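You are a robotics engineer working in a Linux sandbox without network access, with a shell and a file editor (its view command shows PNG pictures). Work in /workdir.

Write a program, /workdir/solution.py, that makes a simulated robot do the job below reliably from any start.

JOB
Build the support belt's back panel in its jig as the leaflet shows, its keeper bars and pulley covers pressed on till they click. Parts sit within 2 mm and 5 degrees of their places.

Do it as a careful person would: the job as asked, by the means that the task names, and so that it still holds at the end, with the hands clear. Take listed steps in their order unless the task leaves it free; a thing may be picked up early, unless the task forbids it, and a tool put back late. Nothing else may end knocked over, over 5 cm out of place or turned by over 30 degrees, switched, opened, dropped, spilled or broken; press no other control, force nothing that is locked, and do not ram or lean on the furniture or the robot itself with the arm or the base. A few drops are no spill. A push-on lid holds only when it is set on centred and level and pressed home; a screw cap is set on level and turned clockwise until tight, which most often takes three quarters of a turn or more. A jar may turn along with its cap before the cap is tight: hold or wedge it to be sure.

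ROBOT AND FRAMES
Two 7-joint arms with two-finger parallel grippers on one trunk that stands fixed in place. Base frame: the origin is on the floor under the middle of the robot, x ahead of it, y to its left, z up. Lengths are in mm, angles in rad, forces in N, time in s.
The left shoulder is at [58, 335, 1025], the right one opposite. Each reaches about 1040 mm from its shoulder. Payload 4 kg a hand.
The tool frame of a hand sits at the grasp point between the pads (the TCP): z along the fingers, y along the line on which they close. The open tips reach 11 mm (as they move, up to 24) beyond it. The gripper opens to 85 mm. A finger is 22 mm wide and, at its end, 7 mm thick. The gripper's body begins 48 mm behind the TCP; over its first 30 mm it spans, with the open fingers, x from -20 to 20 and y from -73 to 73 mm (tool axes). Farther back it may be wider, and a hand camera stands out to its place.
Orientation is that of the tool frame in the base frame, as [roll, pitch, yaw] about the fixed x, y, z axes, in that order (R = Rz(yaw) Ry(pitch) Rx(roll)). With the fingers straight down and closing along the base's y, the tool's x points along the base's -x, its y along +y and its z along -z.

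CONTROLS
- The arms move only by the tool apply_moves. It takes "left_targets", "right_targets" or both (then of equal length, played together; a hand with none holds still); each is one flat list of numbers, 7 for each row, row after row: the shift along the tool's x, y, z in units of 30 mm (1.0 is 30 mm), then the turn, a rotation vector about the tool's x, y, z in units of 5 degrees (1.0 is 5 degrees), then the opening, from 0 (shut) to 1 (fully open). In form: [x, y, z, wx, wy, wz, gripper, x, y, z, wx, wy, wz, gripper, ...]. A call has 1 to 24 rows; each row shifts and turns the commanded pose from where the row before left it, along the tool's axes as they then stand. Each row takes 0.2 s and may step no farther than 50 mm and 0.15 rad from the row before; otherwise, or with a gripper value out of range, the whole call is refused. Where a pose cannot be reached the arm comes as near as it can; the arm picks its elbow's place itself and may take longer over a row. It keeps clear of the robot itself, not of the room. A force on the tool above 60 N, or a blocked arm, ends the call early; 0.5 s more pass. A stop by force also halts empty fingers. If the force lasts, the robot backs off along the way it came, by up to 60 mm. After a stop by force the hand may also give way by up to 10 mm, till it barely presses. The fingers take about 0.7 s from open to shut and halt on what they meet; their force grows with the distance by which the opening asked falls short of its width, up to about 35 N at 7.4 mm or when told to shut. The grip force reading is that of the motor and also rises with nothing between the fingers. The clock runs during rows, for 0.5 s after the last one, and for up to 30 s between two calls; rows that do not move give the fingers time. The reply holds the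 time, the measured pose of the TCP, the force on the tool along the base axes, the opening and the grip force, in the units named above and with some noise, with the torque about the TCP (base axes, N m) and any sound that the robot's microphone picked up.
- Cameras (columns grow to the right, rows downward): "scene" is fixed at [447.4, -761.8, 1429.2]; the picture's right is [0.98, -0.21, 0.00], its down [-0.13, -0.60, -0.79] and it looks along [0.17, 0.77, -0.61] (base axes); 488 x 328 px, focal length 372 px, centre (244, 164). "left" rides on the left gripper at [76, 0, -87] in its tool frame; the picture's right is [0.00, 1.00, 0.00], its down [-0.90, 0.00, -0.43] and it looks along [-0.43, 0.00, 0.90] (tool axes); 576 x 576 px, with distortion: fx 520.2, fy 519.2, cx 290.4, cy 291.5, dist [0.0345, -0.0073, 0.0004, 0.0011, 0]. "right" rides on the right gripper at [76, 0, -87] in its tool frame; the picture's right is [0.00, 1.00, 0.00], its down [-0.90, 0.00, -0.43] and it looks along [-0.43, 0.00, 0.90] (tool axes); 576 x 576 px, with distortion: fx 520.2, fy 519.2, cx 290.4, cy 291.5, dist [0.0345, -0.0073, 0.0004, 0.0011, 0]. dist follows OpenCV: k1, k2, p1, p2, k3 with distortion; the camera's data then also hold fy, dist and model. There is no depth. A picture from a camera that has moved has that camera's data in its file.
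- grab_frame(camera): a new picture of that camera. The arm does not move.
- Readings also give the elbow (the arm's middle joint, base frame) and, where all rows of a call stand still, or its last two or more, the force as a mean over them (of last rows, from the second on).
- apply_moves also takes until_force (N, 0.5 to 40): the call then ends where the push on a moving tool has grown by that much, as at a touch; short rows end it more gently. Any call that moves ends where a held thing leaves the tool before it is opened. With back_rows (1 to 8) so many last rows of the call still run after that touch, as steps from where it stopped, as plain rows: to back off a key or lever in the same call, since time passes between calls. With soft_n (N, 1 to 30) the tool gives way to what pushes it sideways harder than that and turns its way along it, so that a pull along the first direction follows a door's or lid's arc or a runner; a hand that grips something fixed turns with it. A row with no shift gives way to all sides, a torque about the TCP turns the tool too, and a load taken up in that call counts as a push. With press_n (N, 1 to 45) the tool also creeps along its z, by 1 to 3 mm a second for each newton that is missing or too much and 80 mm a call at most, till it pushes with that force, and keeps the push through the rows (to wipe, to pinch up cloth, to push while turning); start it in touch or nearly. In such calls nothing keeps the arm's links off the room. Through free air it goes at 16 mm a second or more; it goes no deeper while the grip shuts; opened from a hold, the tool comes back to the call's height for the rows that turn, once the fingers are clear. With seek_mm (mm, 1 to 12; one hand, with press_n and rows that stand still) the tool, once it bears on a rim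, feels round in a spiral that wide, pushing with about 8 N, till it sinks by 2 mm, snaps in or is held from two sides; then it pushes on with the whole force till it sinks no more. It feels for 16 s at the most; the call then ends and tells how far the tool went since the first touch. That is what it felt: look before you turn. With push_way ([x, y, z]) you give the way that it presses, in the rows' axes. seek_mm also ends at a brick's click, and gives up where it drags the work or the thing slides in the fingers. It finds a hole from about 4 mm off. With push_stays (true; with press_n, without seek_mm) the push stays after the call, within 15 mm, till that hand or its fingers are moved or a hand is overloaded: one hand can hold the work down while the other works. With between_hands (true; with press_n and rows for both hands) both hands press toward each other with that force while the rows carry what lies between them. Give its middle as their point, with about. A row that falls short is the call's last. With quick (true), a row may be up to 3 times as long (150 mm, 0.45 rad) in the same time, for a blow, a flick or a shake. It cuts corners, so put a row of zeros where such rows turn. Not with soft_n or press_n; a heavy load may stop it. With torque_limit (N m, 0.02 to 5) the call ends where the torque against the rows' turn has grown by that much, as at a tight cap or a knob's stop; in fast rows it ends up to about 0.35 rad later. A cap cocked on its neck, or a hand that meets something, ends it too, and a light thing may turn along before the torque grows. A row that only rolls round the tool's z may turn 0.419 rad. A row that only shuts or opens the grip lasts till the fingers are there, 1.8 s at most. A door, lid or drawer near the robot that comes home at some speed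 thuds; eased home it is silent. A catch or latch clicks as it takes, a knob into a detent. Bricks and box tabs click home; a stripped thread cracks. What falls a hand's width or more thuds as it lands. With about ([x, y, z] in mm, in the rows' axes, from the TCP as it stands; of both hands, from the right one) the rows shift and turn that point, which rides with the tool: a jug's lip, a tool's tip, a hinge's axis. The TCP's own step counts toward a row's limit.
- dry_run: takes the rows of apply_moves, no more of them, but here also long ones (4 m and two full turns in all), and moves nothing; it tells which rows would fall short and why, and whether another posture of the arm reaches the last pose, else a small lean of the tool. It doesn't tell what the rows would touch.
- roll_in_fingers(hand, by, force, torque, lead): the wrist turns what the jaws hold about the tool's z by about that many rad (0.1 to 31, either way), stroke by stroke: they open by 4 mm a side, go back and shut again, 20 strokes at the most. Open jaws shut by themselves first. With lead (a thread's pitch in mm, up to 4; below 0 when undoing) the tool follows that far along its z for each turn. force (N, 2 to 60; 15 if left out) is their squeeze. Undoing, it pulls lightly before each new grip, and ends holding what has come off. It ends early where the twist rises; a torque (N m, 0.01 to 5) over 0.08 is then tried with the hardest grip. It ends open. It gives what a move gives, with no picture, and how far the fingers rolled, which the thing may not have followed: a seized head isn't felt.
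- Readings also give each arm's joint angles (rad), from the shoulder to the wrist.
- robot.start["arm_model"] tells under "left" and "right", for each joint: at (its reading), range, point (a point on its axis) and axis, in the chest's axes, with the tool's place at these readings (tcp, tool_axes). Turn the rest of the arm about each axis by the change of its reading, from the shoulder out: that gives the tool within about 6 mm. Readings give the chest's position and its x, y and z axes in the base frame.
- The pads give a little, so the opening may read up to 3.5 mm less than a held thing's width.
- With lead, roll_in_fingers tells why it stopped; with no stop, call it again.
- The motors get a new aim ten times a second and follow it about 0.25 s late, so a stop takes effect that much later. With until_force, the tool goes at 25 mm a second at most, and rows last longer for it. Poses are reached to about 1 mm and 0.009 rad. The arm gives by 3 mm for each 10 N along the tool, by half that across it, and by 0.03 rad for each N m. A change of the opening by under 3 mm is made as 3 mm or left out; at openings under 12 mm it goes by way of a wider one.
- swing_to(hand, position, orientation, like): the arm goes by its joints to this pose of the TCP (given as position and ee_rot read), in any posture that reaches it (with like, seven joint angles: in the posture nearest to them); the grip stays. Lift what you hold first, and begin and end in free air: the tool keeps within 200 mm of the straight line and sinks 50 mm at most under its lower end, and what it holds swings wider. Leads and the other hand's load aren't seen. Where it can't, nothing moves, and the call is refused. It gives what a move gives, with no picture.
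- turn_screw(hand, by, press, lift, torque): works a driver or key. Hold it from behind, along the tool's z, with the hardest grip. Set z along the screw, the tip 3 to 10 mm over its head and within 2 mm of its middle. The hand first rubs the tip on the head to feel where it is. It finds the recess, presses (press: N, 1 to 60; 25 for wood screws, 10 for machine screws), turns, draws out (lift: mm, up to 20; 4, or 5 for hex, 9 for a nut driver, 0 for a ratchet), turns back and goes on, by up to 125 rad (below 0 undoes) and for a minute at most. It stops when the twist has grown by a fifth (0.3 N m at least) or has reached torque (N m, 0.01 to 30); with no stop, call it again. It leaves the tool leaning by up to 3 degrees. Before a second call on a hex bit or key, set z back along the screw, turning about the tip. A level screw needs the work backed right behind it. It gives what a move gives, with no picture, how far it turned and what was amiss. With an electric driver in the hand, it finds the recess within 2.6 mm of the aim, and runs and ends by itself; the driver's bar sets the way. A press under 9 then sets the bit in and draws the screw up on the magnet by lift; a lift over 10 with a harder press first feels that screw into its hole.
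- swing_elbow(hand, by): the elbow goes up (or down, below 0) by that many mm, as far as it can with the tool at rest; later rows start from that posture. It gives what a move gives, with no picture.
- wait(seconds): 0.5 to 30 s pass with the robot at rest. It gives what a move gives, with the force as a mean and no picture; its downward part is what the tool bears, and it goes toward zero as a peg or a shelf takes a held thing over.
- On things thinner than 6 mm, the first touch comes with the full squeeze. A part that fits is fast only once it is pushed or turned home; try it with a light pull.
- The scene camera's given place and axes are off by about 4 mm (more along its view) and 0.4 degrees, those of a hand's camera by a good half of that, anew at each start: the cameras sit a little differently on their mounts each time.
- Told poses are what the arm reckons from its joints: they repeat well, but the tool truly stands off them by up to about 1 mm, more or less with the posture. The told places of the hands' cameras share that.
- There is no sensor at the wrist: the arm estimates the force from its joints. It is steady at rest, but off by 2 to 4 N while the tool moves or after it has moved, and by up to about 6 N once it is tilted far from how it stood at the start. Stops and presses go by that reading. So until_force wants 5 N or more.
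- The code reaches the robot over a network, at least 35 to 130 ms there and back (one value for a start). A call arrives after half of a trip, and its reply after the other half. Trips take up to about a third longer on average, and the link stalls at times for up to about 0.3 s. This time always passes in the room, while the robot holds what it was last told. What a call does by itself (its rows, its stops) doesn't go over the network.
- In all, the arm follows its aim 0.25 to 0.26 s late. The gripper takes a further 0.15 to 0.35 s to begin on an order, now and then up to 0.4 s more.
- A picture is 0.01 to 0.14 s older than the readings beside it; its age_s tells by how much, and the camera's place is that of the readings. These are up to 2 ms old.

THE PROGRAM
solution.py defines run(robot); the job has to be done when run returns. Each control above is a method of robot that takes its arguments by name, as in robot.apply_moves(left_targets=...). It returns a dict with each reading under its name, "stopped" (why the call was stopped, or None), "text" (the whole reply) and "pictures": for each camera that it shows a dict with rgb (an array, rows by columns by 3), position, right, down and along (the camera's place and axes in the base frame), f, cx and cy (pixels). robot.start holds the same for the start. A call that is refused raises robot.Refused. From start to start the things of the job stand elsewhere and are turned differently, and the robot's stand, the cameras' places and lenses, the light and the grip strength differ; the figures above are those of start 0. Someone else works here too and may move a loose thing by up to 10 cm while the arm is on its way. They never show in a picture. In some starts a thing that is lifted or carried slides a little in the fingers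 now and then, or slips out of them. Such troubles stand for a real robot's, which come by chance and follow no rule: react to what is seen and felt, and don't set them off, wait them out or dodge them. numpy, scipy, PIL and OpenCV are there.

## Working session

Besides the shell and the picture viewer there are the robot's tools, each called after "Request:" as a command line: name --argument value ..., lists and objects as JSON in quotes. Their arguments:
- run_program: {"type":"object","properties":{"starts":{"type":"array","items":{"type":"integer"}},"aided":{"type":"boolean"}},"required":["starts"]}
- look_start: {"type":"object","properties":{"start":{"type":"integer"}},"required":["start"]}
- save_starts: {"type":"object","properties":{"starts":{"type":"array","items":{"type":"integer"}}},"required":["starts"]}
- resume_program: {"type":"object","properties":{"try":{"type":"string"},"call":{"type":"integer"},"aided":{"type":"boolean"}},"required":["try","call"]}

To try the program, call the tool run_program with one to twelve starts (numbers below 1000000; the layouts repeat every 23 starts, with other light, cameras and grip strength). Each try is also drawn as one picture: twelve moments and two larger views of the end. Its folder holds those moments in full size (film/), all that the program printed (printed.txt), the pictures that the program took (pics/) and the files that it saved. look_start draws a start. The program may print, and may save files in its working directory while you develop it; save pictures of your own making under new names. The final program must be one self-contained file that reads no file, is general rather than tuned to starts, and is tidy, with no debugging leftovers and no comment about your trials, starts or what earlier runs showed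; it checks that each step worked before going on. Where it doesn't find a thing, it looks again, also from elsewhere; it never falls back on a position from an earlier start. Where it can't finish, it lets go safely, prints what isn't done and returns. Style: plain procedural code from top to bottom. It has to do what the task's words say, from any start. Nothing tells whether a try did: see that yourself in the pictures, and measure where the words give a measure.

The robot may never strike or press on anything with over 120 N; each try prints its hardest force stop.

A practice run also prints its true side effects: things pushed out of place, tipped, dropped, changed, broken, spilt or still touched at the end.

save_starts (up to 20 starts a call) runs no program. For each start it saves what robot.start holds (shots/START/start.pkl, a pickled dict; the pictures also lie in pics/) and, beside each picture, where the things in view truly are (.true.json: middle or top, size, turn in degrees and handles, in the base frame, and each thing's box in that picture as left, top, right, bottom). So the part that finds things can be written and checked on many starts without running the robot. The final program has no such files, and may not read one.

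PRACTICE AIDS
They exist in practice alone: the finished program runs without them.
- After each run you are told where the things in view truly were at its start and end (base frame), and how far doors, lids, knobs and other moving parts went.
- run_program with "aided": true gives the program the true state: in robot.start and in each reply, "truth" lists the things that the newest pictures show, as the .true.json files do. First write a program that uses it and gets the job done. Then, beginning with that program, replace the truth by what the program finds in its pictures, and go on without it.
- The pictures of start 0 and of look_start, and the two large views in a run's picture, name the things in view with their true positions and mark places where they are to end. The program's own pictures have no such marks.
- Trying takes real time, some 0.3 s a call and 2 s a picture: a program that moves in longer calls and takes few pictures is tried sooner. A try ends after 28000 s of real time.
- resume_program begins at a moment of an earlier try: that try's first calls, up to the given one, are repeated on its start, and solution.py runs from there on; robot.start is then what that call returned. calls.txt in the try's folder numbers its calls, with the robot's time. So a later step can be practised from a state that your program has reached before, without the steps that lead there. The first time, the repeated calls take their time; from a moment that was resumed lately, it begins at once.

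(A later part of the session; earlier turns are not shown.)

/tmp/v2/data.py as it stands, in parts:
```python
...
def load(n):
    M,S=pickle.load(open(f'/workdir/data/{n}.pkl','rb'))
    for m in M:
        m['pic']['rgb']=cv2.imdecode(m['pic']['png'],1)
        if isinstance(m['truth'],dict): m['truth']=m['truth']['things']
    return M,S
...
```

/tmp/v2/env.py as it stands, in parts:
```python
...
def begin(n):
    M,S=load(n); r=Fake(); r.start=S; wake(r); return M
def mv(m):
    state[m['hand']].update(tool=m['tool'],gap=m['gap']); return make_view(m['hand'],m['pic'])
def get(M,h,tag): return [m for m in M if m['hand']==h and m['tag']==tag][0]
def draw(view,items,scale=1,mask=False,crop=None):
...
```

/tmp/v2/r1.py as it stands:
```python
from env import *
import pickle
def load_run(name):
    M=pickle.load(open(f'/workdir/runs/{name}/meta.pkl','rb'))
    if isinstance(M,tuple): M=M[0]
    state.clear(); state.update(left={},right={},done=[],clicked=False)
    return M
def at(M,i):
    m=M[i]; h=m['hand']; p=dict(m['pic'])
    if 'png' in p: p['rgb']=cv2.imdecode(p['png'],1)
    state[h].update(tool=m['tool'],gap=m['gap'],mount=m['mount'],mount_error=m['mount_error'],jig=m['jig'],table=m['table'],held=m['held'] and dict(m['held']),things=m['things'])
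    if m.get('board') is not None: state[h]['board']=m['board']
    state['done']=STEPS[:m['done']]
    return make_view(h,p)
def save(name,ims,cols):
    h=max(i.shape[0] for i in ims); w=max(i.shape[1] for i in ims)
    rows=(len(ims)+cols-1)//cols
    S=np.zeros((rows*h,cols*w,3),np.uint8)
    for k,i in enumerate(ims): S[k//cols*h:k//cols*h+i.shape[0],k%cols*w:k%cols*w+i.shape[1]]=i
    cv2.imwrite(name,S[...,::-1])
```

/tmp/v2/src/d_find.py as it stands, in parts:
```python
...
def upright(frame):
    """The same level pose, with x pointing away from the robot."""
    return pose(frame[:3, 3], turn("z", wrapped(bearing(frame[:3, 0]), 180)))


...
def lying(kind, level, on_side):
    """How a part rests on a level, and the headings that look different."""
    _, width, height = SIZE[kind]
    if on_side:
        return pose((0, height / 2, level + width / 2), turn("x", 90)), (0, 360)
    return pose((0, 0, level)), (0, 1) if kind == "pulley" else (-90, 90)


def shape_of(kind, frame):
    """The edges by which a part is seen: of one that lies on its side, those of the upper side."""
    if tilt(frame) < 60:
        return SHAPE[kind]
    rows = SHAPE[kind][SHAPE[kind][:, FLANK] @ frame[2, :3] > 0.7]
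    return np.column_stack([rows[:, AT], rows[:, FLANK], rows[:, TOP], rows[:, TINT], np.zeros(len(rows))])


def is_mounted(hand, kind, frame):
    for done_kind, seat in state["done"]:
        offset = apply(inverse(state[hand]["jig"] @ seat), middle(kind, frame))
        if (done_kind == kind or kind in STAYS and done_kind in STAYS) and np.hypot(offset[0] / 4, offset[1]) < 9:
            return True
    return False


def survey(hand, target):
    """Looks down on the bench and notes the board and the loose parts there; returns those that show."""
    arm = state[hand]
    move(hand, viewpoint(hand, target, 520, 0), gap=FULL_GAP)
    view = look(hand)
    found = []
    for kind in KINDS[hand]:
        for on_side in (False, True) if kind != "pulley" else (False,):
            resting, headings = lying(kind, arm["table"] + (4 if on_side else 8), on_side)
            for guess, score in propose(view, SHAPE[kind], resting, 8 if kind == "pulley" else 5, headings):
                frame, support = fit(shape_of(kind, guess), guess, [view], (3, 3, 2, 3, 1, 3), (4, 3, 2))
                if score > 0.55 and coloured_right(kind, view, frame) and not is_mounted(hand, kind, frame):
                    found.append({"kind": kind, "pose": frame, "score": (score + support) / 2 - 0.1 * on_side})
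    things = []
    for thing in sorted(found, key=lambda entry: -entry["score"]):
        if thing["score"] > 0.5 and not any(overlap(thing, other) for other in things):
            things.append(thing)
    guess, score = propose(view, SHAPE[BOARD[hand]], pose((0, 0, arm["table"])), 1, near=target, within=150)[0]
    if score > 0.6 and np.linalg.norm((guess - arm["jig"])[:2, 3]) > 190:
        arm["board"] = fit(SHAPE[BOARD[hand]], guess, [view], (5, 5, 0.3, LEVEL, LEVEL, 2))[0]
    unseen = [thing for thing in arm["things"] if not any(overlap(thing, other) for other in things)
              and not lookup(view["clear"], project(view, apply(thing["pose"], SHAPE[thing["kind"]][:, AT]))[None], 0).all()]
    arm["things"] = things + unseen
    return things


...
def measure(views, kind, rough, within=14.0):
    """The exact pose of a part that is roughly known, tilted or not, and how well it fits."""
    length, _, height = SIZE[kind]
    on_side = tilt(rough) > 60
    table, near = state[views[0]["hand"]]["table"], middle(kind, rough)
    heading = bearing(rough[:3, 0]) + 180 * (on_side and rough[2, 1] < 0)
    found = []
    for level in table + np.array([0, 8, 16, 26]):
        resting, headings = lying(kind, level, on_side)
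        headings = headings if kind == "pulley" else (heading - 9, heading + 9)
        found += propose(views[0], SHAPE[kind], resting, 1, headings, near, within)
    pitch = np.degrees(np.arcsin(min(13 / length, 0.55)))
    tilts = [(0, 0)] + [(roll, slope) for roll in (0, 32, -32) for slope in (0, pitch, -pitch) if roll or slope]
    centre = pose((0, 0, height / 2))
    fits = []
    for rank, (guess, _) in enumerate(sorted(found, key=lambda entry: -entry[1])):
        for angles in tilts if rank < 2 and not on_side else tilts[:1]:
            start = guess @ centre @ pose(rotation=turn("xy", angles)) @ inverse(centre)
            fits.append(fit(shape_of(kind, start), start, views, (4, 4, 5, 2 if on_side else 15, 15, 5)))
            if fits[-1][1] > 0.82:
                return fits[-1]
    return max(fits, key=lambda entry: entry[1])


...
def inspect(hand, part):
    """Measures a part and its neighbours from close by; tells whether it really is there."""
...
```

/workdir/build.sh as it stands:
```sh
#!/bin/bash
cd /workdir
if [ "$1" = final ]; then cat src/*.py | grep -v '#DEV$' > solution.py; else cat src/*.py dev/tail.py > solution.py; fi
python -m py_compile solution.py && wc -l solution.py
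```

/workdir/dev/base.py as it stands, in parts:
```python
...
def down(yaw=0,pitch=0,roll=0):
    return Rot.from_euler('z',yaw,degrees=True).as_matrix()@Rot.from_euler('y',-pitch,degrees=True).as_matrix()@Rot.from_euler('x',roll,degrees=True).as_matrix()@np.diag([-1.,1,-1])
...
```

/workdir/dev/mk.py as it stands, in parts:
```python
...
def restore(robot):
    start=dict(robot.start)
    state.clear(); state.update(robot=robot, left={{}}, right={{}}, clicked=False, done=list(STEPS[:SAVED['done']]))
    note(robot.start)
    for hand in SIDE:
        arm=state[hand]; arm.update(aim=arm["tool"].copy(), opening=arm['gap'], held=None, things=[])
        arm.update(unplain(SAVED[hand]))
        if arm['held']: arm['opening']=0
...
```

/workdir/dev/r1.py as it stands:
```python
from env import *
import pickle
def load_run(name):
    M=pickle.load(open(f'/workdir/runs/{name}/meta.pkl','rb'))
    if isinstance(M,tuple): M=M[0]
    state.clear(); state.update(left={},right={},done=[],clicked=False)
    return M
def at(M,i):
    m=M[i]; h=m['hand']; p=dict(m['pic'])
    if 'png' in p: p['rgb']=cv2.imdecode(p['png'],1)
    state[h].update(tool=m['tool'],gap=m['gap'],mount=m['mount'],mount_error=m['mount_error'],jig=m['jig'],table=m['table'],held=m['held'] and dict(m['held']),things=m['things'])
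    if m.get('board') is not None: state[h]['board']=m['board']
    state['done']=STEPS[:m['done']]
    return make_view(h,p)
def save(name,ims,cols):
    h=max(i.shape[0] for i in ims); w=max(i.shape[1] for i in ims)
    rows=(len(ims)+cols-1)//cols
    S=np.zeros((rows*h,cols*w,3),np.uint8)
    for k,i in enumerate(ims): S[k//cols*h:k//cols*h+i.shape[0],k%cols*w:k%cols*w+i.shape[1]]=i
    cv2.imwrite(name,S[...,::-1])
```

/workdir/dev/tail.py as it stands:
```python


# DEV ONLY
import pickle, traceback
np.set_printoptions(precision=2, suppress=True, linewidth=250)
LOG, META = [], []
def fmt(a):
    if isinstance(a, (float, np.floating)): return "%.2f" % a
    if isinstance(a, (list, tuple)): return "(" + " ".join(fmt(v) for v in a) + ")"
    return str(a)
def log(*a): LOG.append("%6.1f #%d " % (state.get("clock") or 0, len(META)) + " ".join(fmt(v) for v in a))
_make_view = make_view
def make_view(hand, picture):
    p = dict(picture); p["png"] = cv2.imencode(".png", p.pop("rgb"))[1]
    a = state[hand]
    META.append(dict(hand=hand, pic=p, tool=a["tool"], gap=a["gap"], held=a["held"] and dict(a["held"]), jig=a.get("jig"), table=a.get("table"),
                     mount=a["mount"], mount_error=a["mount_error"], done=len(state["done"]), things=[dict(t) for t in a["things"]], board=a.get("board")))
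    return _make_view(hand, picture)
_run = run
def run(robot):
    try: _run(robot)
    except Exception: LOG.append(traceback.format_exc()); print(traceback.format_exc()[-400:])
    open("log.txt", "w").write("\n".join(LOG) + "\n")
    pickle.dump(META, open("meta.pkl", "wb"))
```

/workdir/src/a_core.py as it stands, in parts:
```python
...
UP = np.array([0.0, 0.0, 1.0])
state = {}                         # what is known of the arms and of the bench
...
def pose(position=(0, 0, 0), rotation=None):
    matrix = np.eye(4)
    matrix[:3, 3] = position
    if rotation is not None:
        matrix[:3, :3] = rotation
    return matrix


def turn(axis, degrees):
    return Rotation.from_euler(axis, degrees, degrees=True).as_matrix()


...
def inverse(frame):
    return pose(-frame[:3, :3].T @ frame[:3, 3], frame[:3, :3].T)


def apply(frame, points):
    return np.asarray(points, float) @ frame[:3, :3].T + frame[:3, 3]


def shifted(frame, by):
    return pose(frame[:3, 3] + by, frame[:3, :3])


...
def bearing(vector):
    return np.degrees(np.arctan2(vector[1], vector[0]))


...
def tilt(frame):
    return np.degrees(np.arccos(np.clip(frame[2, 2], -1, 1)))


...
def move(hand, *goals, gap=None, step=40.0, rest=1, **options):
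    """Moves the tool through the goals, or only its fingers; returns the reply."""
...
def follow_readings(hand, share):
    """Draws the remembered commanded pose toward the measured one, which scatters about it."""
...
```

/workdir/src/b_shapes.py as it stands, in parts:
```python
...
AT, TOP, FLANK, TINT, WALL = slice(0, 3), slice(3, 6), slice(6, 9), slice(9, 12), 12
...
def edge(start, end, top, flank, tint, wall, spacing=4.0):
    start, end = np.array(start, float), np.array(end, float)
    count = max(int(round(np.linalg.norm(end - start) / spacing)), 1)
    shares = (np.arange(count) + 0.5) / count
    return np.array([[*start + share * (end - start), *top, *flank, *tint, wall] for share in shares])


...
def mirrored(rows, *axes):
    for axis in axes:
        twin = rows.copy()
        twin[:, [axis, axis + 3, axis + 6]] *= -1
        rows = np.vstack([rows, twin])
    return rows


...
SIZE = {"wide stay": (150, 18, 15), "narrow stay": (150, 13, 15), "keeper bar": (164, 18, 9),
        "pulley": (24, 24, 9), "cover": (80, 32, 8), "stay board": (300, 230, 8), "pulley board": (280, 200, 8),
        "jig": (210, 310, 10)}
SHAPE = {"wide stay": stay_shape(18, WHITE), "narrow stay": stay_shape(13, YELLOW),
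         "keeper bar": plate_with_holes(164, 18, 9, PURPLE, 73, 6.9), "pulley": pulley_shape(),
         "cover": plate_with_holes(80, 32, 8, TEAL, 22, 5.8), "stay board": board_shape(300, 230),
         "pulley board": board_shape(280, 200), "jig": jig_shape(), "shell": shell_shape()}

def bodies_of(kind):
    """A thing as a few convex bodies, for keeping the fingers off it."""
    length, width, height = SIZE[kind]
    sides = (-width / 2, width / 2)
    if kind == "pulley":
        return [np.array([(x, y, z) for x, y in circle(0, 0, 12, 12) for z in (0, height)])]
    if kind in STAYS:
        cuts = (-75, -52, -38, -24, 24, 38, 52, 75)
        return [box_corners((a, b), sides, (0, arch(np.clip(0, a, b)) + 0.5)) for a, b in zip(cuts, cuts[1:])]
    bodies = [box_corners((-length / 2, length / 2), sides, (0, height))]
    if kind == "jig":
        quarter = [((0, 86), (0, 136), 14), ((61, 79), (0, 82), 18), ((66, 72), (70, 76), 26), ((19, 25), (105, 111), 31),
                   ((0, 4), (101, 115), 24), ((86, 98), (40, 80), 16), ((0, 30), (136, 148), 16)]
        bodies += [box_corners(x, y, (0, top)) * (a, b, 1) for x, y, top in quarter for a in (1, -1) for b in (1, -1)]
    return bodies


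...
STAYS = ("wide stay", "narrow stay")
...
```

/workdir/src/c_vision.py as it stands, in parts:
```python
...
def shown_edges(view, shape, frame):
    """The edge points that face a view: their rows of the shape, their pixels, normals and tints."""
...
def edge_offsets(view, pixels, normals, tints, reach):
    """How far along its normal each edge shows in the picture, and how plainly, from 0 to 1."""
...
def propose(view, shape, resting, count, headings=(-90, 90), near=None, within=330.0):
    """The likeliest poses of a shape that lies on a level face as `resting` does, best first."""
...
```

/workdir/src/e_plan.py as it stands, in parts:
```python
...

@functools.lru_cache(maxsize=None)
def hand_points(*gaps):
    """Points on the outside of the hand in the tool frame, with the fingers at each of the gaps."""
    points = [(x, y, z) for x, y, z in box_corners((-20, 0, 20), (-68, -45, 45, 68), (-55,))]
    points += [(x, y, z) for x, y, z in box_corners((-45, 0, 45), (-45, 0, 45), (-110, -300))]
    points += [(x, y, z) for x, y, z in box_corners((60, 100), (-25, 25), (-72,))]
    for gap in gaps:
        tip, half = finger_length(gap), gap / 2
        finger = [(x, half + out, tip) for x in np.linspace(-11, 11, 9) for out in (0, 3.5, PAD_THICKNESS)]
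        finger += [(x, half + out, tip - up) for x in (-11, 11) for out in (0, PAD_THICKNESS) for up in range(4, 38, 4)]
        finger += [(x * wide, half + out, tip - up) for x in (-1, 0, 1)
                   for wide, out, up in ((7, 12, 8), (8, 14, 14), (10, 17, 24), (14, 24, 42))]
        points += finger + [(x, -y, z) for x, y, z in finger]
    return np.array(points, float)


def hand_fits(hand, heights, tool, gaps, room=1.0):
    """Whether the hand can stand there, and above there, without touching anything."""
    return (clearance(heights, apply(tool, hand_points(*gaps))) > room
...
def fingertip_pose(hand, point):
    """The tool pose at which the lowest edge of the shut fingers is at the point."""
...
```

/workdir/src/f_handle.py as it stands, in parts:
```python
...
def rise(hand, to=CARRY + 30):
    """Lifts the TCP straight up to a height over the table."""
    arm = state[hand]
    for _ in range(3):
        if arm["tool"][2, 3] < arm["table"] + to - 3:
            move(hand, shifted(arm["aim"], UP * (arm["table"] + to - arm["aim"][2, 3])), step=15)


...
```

View /workdir/pics/q1.png

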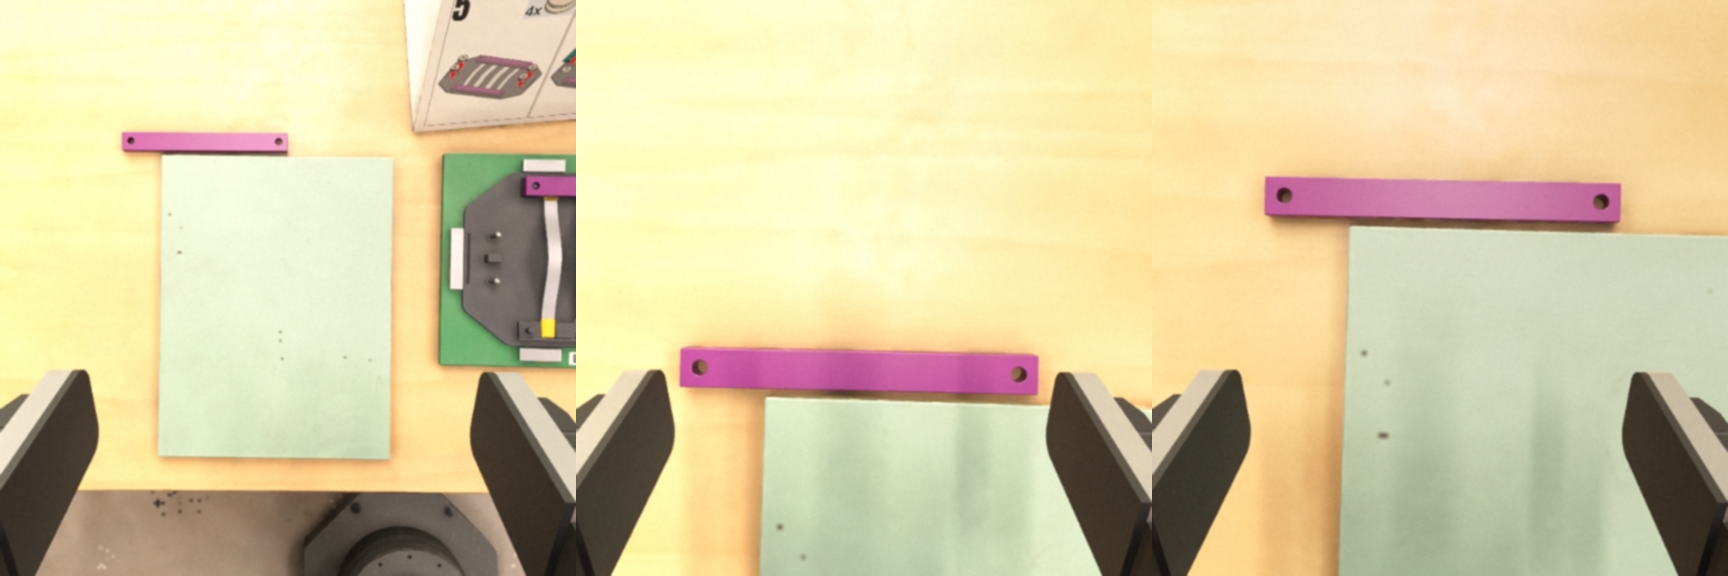

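```bash
cd /workdir && cat > dev/body1.py <<'EOF'
def drag(hand, point, by, force):
    arm=state[hand]
    tool = fingertip_pose(hand, point)
    move(hand, shifted(tool, 25*UP), gap=0)
    move(hand, shifted(tool, 6*UP), step=15, rest=0)
    move(hand, shifted(tool, -4*UP), step=1.5, rest=0, until_force=6)
    a=arm['tool'][:3,3].copy()
    r=move(hand, shifted(arm['aim'], by), step=2.5, press_n=force, push_way=[float(v) for v in -UP @ arm["aim"][:3, :3]])
    print('drag', a-tool[:3,3], arm['tool'][:3,3]-a, arm['force'], r['stopped'])
    follow_readings(hand,1.0)
    rise(hand)
def where(kind, near):
    ts=[t for t in survey('left', np.r_[near[:2],748]) if t['kind']==kind]
    t=min(ts,key=lambda t:np.linalg.norm(t['pose'][:2,3]-near[:2]))
    ok=inspect('left',t)
    print(kind, ok, t['pose'][:3,3], bearing(t['pose'][:3,0]), tilt(t['pose']), state['left']['board'][:2,3]); return t
def run(robot):
    restore(robot)
    t=where('wide stay', np.array([672,310]))
    drag('left', apply(t['pose'],(0,0,14.5)), np.array([0,-25.,0]), 6)
    t=where('wide stay', t['pose'][:3,3])
    t=where('narrow stay', np.array([667,333]))
    drag('left', apply(t['pose'],(0,0,14.5)), np.array([0,25.,0]), 6)
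    t=where('narrow stay', t['pose'][:3,3])
    t=where('keeper bar', np.array([791,355]))
    drag('left', apply(t['pose'],(0,0,9)), np.array([-20,0,0]), 6)
    t=where('keeper bar', t['pose'][:3,3])
EOF
cd dev && python mk.py 016_start1 26 body1.py
```

```text
call ['83', '144.5', 's', 'grab_frame']
```

Request:
resume_program --try "runs/016_start1" --call 82

```text
start 1: the program ran to its end; ended at 247 s after 54 calls; force stops 0; side effects: none; picture: runs/021_start1/film.png
truly, at the start (base frame, mm): wide stay middle [658.0, 386.0, 755.0], turned -81.0 degrees; wide stay middle [676.0, 280.0, 755.0], turned -81.0 degrees; narrow stay middle [667.0, 333.0, 755.0], turned -81.0 degrees; narrow stay middle [684.0, 229.0, 755.0], turned -81.0 degrees; lace pulley middle [746.0, -244.0, 752.0], turned -23.0 degrees; lace pulley middle [633.0, -245.0, 752.0], turned 118.0 degrees; lace pulley middle [665.0, -301.0, 752.0], turned 42.0 degrees; lace pulley middle [609.0, -167.0, 750.0], turned 98.0 degrees; keeper bar middle [791.0, 355.0, 752.0], turned -100.0 degrees; pulley cover middle [765.0, -197.0, 752.0], turned -100.0 degrees; keeper bar middle [868.0, 398.0, 752.0], turned 87.0 degrees; pulley cover middle [719.0, -320.0, 752.0], turned -2.0 degrees; pulley board middle [736.0, -287.0, 744.0], turned -99.0 degrees; back shell middle [770.0, 5.0, 760.0], turned -90.0 degrees; stay board middle [725.0, 316.0, 744.0], turned -81.0 degrees; panel jig middle [770.0, 5.0, 748.0], turned -90.0 degrees
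truly, at the end (base frame, mm): wide stay middle [770.0, -14.0, 761.0], turned -90.0 degrees; wide stay middle [672.0, 290.0, 755.0], turned -81.0 degrees; narrow stay middle [668.0, 349.0, 755.0], turned -80.0 degrees; narrow stay middle [684.0, 228.0, 755.0], turned -81.0 degrees; lace pulley middle [746.0, -244.0, 752.0], turned -23.0 degrees; lace pulley middle [633.0, -245.0, 752.0], turned 118.0 degrees; lace pulley middle [665.0, -301.0, 752.0], turned 42.0 degrees; lace pulley middle [609.0, -167.0, 750.0], turned 98.0 degrees; keeper bar middle [774.0, 357.0, 752.0], turned -104.0 degrees; pulley cover middle [765.0, -197.0, 752.0], turned -100.0 degrees; keeper bar middle [868.0, 398.0, 752.0], turned 87.0 degrees; pulley cover middle [719.0, -320.0, 752.0], turned -2.0 degrees; stay board middle [725.0, 316.0, 744.0], turned -81.0 degrees; pulley board middle [736.0, -287.0, 744.0], turned -99.0 degrees; back shell middle [770.0, 5.0, 760.0], turned -90.0 degrees; panel jig middle [770.0, 5.0, 748.0], turned -90.0 degrees
wide stay True [672.59 309.8  747.34] 9.529699911718764 0.0 [725.39 315.94]
drag [0.17 0.25 0.63] [  1.4 -23.3  -0.1] [-0.2  5.   4.6] None
wide stay True [673.65 289.51 747.34] 8.691685148928741 8.537736462515939e-07 [725.18 316.33]
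narrow stay True [666.94 333.02 747.34] 9.393503438642824 0.0 [725.62 316.4 ]
drag [0.42 0.36 0.53] [ 0.6 22.5  0.2] [-0.7 -1.6  6. ] None
narrow stay True [667.57 349.37 747.34] 9.641774975926246 0.0 [725.59 316.32]
keeper bar True [791.01 355.14 747.34] 79.88553783352194 0.0 [725.46 315.94]
drag [ 0.75 -0.3   0.43] [-17.6   1.   -0.1] [3.3 2.6 7.6] None
keeper bar True [773.41 356.58 747.34] 75.8226288608652 0.0 [725.28 316.2 ]
```

```bash
cd /workdir && ./build.sh && cd dev && cat t8.py && cat > q2.py <<'EOF'
from r1 import *
M=load_run('016_start1')
v0=at(M,28); v1=at(M,29); v2=at(M,30)
th=[t for t in state['left']['things'] if t['kind']=='wide stay'][0]
print(th['pose'], th['score'])
fr,s=measure([v1,v2],'wide stay',th['pose']); print(fr,s, tilt(fr))
ims=[draw(v,[(shape_of('wide stay',fr),fr)],2,crop=760) for v in (v1,v2)]
save('/workdir/pics/q1.png',ims,2)
EOF
python q2.py
```

```text
1361 solution.py
from env import *
CAL=pickle.load(open('cal.pkl','rb'))
import env
QUEUE=[]
env.move=lambda *a,**k:None
env.look=lambda h:mv(QUEUE.pop(0))
for n in [int(a) for a in sys.argv[1:]] or range(46,69):
    M=begin(n)
    for h in SIDE:
        arm=state[h]; arm['mount_error'],J,_=CAL[n,h]; arm['jig']=upright(J); arm['table']=J[2,3]; off=J[:3,3]-[*truths(M)['jig'][0]['centre'][:2],740]
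        tgt=J[:3,3]+(-30,SIDE[h]*305,8); things=[]; t0=time.process_time()
        for i in (1,0):
            QUEUE[:]=[get(M,h,f'survey{i}')]; things+=survey(h,tgt)
        ts=(time.process_time()-t0)/2
        al=sorted(things,key=lambda t:-t['score']); things=[]
        for t in al:
            if not any(overlap(t,o) for o in things): things.append(t)
        t=get(M,h,'survey1')['truth']; used=set(); out=[]
        for i,k in enumerate(t):
            ms=[m for m in M if m['hand']==h and m['tag'].startswith(f'close {i} ')]
            if not ms: continue
            kind=KIND[k['name']]; c=[x for x in things if x['kind']==kind and np.linalg.norm(middle(kind,x['pose'])[:2]-k['centre'][:2])<12]
            if not c: print(n,'MISSED',k); continue
            part=c[0]; used.add(id(part)); QUEUE[:]=ms; t0=time.process_time()
            arm["things"]=things; ok=inspect(h,part); d=middle(kind,part['pose'])-off-k['centre']; t1=time.process_time()
            if not ok or np.linalg.norm(d)>2.5 or abs(tilt(part['pose'])-k['tilt'])>5: print(n,'BAD',kind,ok,d,'%.0f'%tilt(part['pose']),k['tilt'])
            out.append((part,k))
        for x in things:
            if id(x) not in used: print(n,'EXTRA',x['kind'],x['pose'][:3,3],'%.2f tilt %.0f'%(x['score'],tilt(x['pose'])))
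        if 'board' not in arm: print(n,'NO BOARD')
        things=[p for p,k in out]
        for part,k in out:
            kind=part['kind']; idx=[i for i,s in enumerate(STEPS) if s[0]==kind][0]; state['done']=STEPS[:idx]
            rest=[x for x in things if KINDS[h].index(x['kind'])>=KINDS[h].index(kind)]
            t0=time.process_time(); arm["things"]=rest; p=plan_grip(h,part,STEPS[idx][1]); dt=time.process_time()-t0
            if p is None: print(n,'NO GRIP',kind,k['centre'],k['tilt'],'%.1fs'%dt); continue
            G=inverse(part['pose'])@p['tool']; msg=''
            if not p['direct']:
                arm['held']=dict(kind=kind,pose=inverse(G),width=p['width']); arm['tool']=p['tool']; t0=time.process_time()
                arm["things"]=[x for x in rest if x is not part]
                try: R=plan_rest(h)@inverse(G); msg='rest %s tilt %.0f %.1fs'%(R[:3,3],tilt(R),time.process_time()-t0)
                except Setback as e: msg=str(e)
                arm['held']=None
            if p['cost']>3.5: print(n,kind,k['centre'],k['tilt'],'cost %.1f'%p['cost'],p['direct'],'gap',p['gap'],'at',G[:3,3],'z',G[:3,2],'%.1fs'%dt,msg)
        state['done']=[]
print(ts)
[[ -0.99  -0.    -0.12 673.76]
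 [ -0.12   0.     0.99 313.34]
 [ -0.     1.    -0.   751.85]
 [  0.     0.     0.     1.  ]] 0.7010270501247282
[[ -0.99   0.    -0.12 668.19]
 [ -0.12  -0.01   0.99 312.22]
 [ -0.     1.     0.01 758.13]
 [  0.     0.     0.     1.  ]] 0.5417167268480974 89.29301958984979
```

View /workdir/pics/q1.png

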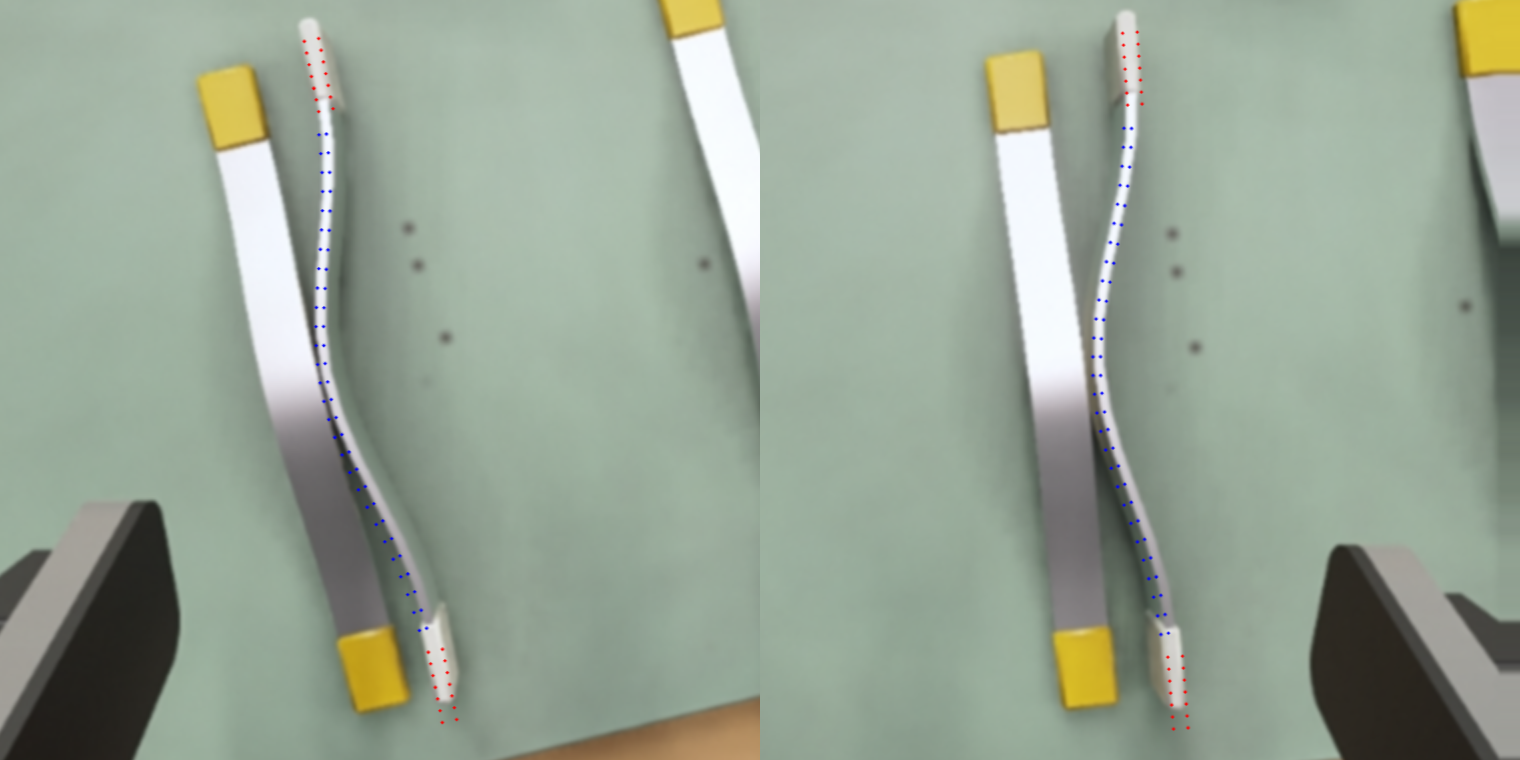

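```bash
cd /workdir && python - <<'EOF'
p='src/b_shapes.py'; s=open(p).read()
s=s.replace('''

def bodies_of(kind):''','''

@functools.lru_cache(maxsize=None)
def side_shape(kind):
    """The edges of a part that lies on its side: its flanks then face up and down."""
    length, width, height = SIZE[kind]
    rows = SHAPE[kind][np.abs(SHAPE[kind][:, FLANK][:, 1]) > 0.99]
    along = np.column_stack([rows[:, AT], rows[:, FLANK], rows[:, TOP], rows[:, TINT], np.full(len(rows), width)])
    corner = np.array([length / 2, width / 2, 0])
    end = edge(corner, corner + UP * (3.1 if kind in STAYS else height), (0, 1, 0), (1, 0, 0), rows[0, TINT], width, 0.8)
    return np.vstack([along, mirrored(end, 0, 1)])


def shape_of(kind, frame):
    return side_shape(kind) if tilt(frame) > 60 and kind != "pulley" else SHAPE[kind]


def bodies_of(kind):''')
open(p,'w').write(s)
p='src/d_find.py'; s=open(p).read()
i=s.index('def shape_of'); j=s.index('def is_mounted')
s=s[:i]+s[j:]
s=s.replace("propose(view, SHAPE[kind], resting, 8 if","propose(view, shape_of(kind, resting), resting, 8 if")
s=s.replace("found += propose(views[0], SHAPE[kind], resting, 1, headings, near, within)","found += propose(views[0], shape_of(kind, resting), resting, 1, headings, near, within)")
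s=s.replace('''    centre = pose((0, 0, height / 2))
    fits = []
    for rank, (guess, _) in enumerate(sorted(found, key=lambda entry: -entry[1])):
        for angles in tilts if rank < 2 and not on_side else tilts[:1]:
            start = guess @ centre @ pose(rotation=turn("xy", angles)) @ inverse(centre)
''','''    centre = pose((0, 0, height / 2))
    changes = ([pose((along, 0, 0)) for along in (0, 4, -4, 8, -8)] if on_side else
               [centre @ pose(rotation=turn("xy", angles)) @ inverse(centre) for angles in tilts])
    fits = []
    for rank, (guess, _) in enumerate(sorted(found, key=lambda entry: -entry[1])):
        for change in changes if rank < 2 else changes[:1]:
            start = guess @ change
''')
open(p,'w').write(s)
EOF
cd dev && python q2.py && python t8.py 60
```

```text
[[ -0.99  -0.    -0.12 673.76]
 [ -0.12   0.     0.99 313.34]
 [ -0.     1.    -0.   751.85]
 [  0.     0.     0.     1.  ]] 0.7010270501247282
[[ -0.99   0.01  -0.12 672.57]
 [ -0.12  -0.08   0.99 313.53]
 [  0.01   1.     0.08 755.66]
 [  0.     0.     0.     1.  ]] 0.4507857498020363 85.42403395820055
60 BAD wide stay False [-0.31  1.37  1.53] 94 90
60 wide stay [696.0, 94.0, 749.0] 90 cost 9.4 False gap 14 at [-3.79 23.37 13.7 ] z [ 0.42 -0.91 -0.  ] 0.6s rest [679.79  85.84 746.19] tilt 42 0.1s
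60 keeper bar [741.0, 234.0, 752.0] 0 cost 5.9 True gap 30 at [-44.1    0.    26.33] z [ 0.71 -0.   -0.71] 3.2s 
60 keeper bar [815.0, 312.0, 752.0] 0 cost 7.6 True gap 30 at [-8.1  -1.45 29.  ] z [ 0.57  0.06 -0.82] 4.3s 
60 BAD pulley True [-1.24  1.66  1.65] 38 37
60 pulley [546.0, -315.0, 750.0] 37 cost 3.7 True gap 36 at [ 5.1  -6.09 29.22] z [-0.27  0.33 -0.9 ] 0.5s 
1.4869400410000004
```

```bash
cd /workdir/dev && cat > q2.py <<'EOF'
from r1 import *
M=load_run('016_start1')
v0=at(M,28); v1=at(M,29); v2=at(M,30)
th=[t for t in state['left']['things'] if t['kind']=='wide stay'][0]
fr,s=measure([v1,v2],'wide stay',th['pose']); print(fr[:3,3],s, tilt(fr))
ims=[draw(v,[(shape_of('wide stay',fr),fr)],2,crop=740) for v in (v1,)]
CAL=pickle.load(open('cal.pkl','rb'))
M=begin(60); h='left'; arm=state[h]; arm['mount_error'],J,_=CAL[60,h]; arm['jig']=upright(J); arm['table']=J[2,3]
t=get(M,h,'survey1')['truth']; i=[i for i,k in enumerate(t) if k['name']=='wide stay' and k['tilt']>60][0]; print(t[i])
vs=[mv(m) for m in M if m['hand']==h and m['tag'].startswith(f'close {i} ')]
rest,hd=lying('wide stay',arm['table'],True)
g,sc=propose(vs[0],shape_of('wide stay',rest),rest,1,hd,np.array(t[i]['centre']),20)[0]
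fr,s=measure(vs,'wide stay',g); print(fr[:3,3],s,tilt(fr),sc)
ims+=[draw(v,[(shape_of('wide stay',fr),fr)],2,crop=740) for v in vs[:1]]
save('/workdir/pics/q1.png',ims,2)
EOF
python q2.py
```

```text
[672.57 313.53 755.66] 0.4507857498020363 85.42403395820055
{'name': 'wide stay', 'centre': [696.0, 94.0, 749.0], 'size': [18.0, 150.0, 15.0], 'yaw': 91.0, 'tilt': 90, 'foot_top_z': [740.0, 758.0]}
[696.5  102.51 748.03] 0.44162385660827197 92.94352523237822 0.9318082788671024
```

View /workdir/pics/q1.png

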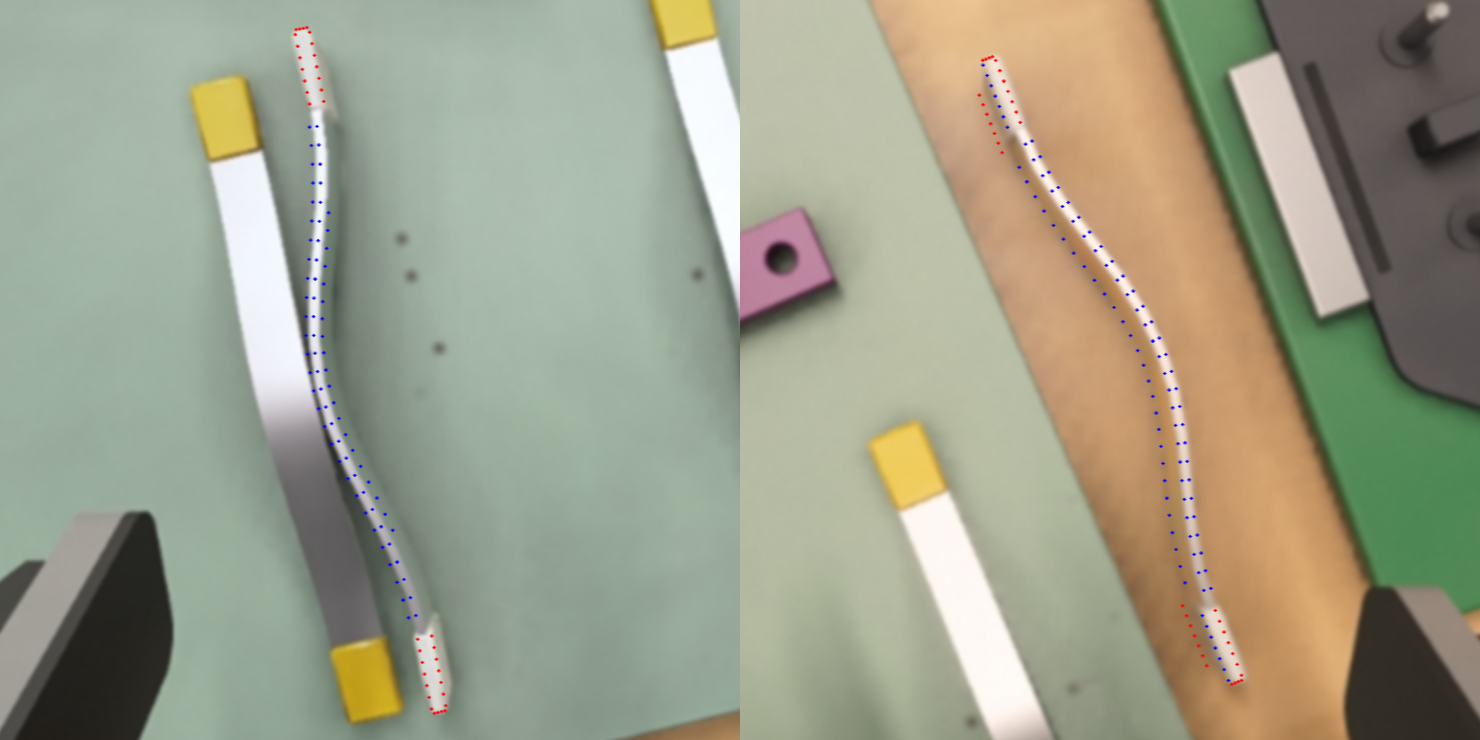

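```bash
cd /workdir && python - <<'EOF'
p='src/b_shapes.py'; s=open(p).read()
i=s.index('@functools.lru_cache(maxsize=None)\ndef side_shape'); j=s.index('def bodies_of')
s=s[:i]+'''def shape_of(kind, frame):
    """The edges by which a part is seen: of one that lies on its side, those of the upper side."""
    if tilt(frame) < 60 or kind == "pulley":
        return SHAPE[kind]
    length, width, height = SIZE[kind]
    up = np.array([0, np.sign(frame[2, 1]), 0])
    rows = SHAPE[kind][SHAPE[kind][:, FLANK] @ up > 0.99]
    along = np.column_stack([rows[:, AT], rows[:, FLANK], rows[:, TOP], rows[:, TINT], np.zeros(len(rows))])
    corner = (length / 2, 0, 0) + up * width / 2
    end = edge(corner, corner + UP * (3.1 if kind in STAYS else height), up, (1, 0, 0), rows[0, TINT], 0, 0.8)
    return np.vstack([along, mirrored(end, 0)])


'''+s[j:]
open(p,'w').write(s)
EOF
cd dev && python q2.py && cat >> q2.py <<'EOF'
for v in vs:
    rows,px,nn,tt=shown_edges(v,shape_of('wide stay',fr),fr); o,pl=edge_offsets(v,px,nn,tt,2.5)
    for r,a,b in list(zip(rows,o,pl))[::4]: print(r[:3].round(1), r[8].round(1), '%.1f %.2f'%(a,b), end=' | ')
    print()
EOF
python q2.py | tail -2
```

```text
[672.41 312.08 755.55] 0.5631127462855844 89.75732290516022
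{'name': 'wide stay', 'centre': [696.0, 94.0, 749.0], 'size': [18.0, 150.0, 15.0], 'yaw': 91.0, 'tilt': 90, 'foot_top_z': [740.0, 758.0]}
[696.24 102.   747.72] 0.5142422235077256 89.8809317429455 0.9318082788671024
[73.9  9.   3.1] 1.0 1.8 0.95 | [63.8  9.   3.1] 1.0 1.8 0.97 | [71.4  9.   0. ] -1.0 -0.6 0.98 | [61.3  9.   0. ] -1.0 -0.4 0.98 | [ 6.   8.6 14.1] 1.0 0.3 0.99 | [14.   8.6 12.9] 1.0 0.3 0.99 | [22.   8.6 10.9] 1.0 0.2 0.99 | [30.   8.6  8.7] 1.0 0.3 0.99 | [38.   8.6  6.6] 1.0 -0.1 0.99 | [46.   8.6  5.1] 1.0 -0.5 0.99 | [54.   8.6  4.1] 1.0 -0.3 0.99 | [-68.9   9.    3.1] 1.0 2.9 0.98 | [-58.8   9.    3.1] 1.0 2.9 0.98 | [-66.4   9.    0. ] -1.0 -1.0 0.98 | [-2.   8.6 14.4] 1.0 0.6 0.99 | [-10.    8.6  13.6] 1.0 0.9 0.98 | [-18.    8.6  12. ] 1.0 0.9 0.98 | [-26.    8.6   9.8] 1.0 0.8 0.98 | [-34.    8.6   7.6] 1.0 0.6 0.98 | [-42.    8.6   5.8] 1.0 0.2 0.96 | [-50.    8.6   4.5] 1.0 -0.4 0.96 | [75.   9.   0.4] 0.0 -0.0 0.78 | [-75.    9.    0.4] 0.0 -0.5 0.92 | 
[73.9  9.   3.1] 1.0 0.4 0.94 | [63.8  9.   3.1] 1.0 1.3 0.98 | [71.4  9.   0. ] -1.0 0.4 0.95 | [61.3  9.   0. ] -1.0 -0.4 0.96 | [ 6.   8.6 14.1] 1.0 -0.6 0.99 | [14.   8.6 12.9] 1.0 -0.7 0.99 | [22.   8.6 10.9] 1.0 -0.7 0.99 | [30.   8.6  8.7] 1.0 -0.8 0.99 | [38.   8.6  6.6] 1.0 -1.2 0.99 | [46.   8.6  5.1] 1.0 -1.8 0.99 | [54.   8.6  4.1] 1.0 -2.0 0.99 | [-68.9   9.    3.1] 1.0 -2.8 0.00 | [-58.8   9.    3.1] 1.0 -2.8 0.00 | [-66.4   9.    0. ] -1.0 -1.6 0.98 | [-2.   8.6 14.4] 1.0 -0.1 0.99 | [-10.    8.6  13.6] 1.0 0.2 0.99 | [-18.    8.6  12. ] 1.0 0.4 0.99 | [-26.    8.6   9.8] 1.0 0.4 0.99 | [-34.    8.6   7.6] 1.0 0.4 0.99 | [-42.    8.6   5.8] 1.0 0.1 0.98 | [-50.    8.6   4.5] 1.0 -0.4 0.96 | [75.   9.   0.4] 0.0 -0.3 0.88 | [-75.    9.    0.4] 0.0 -0.2 0.57 | 
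```

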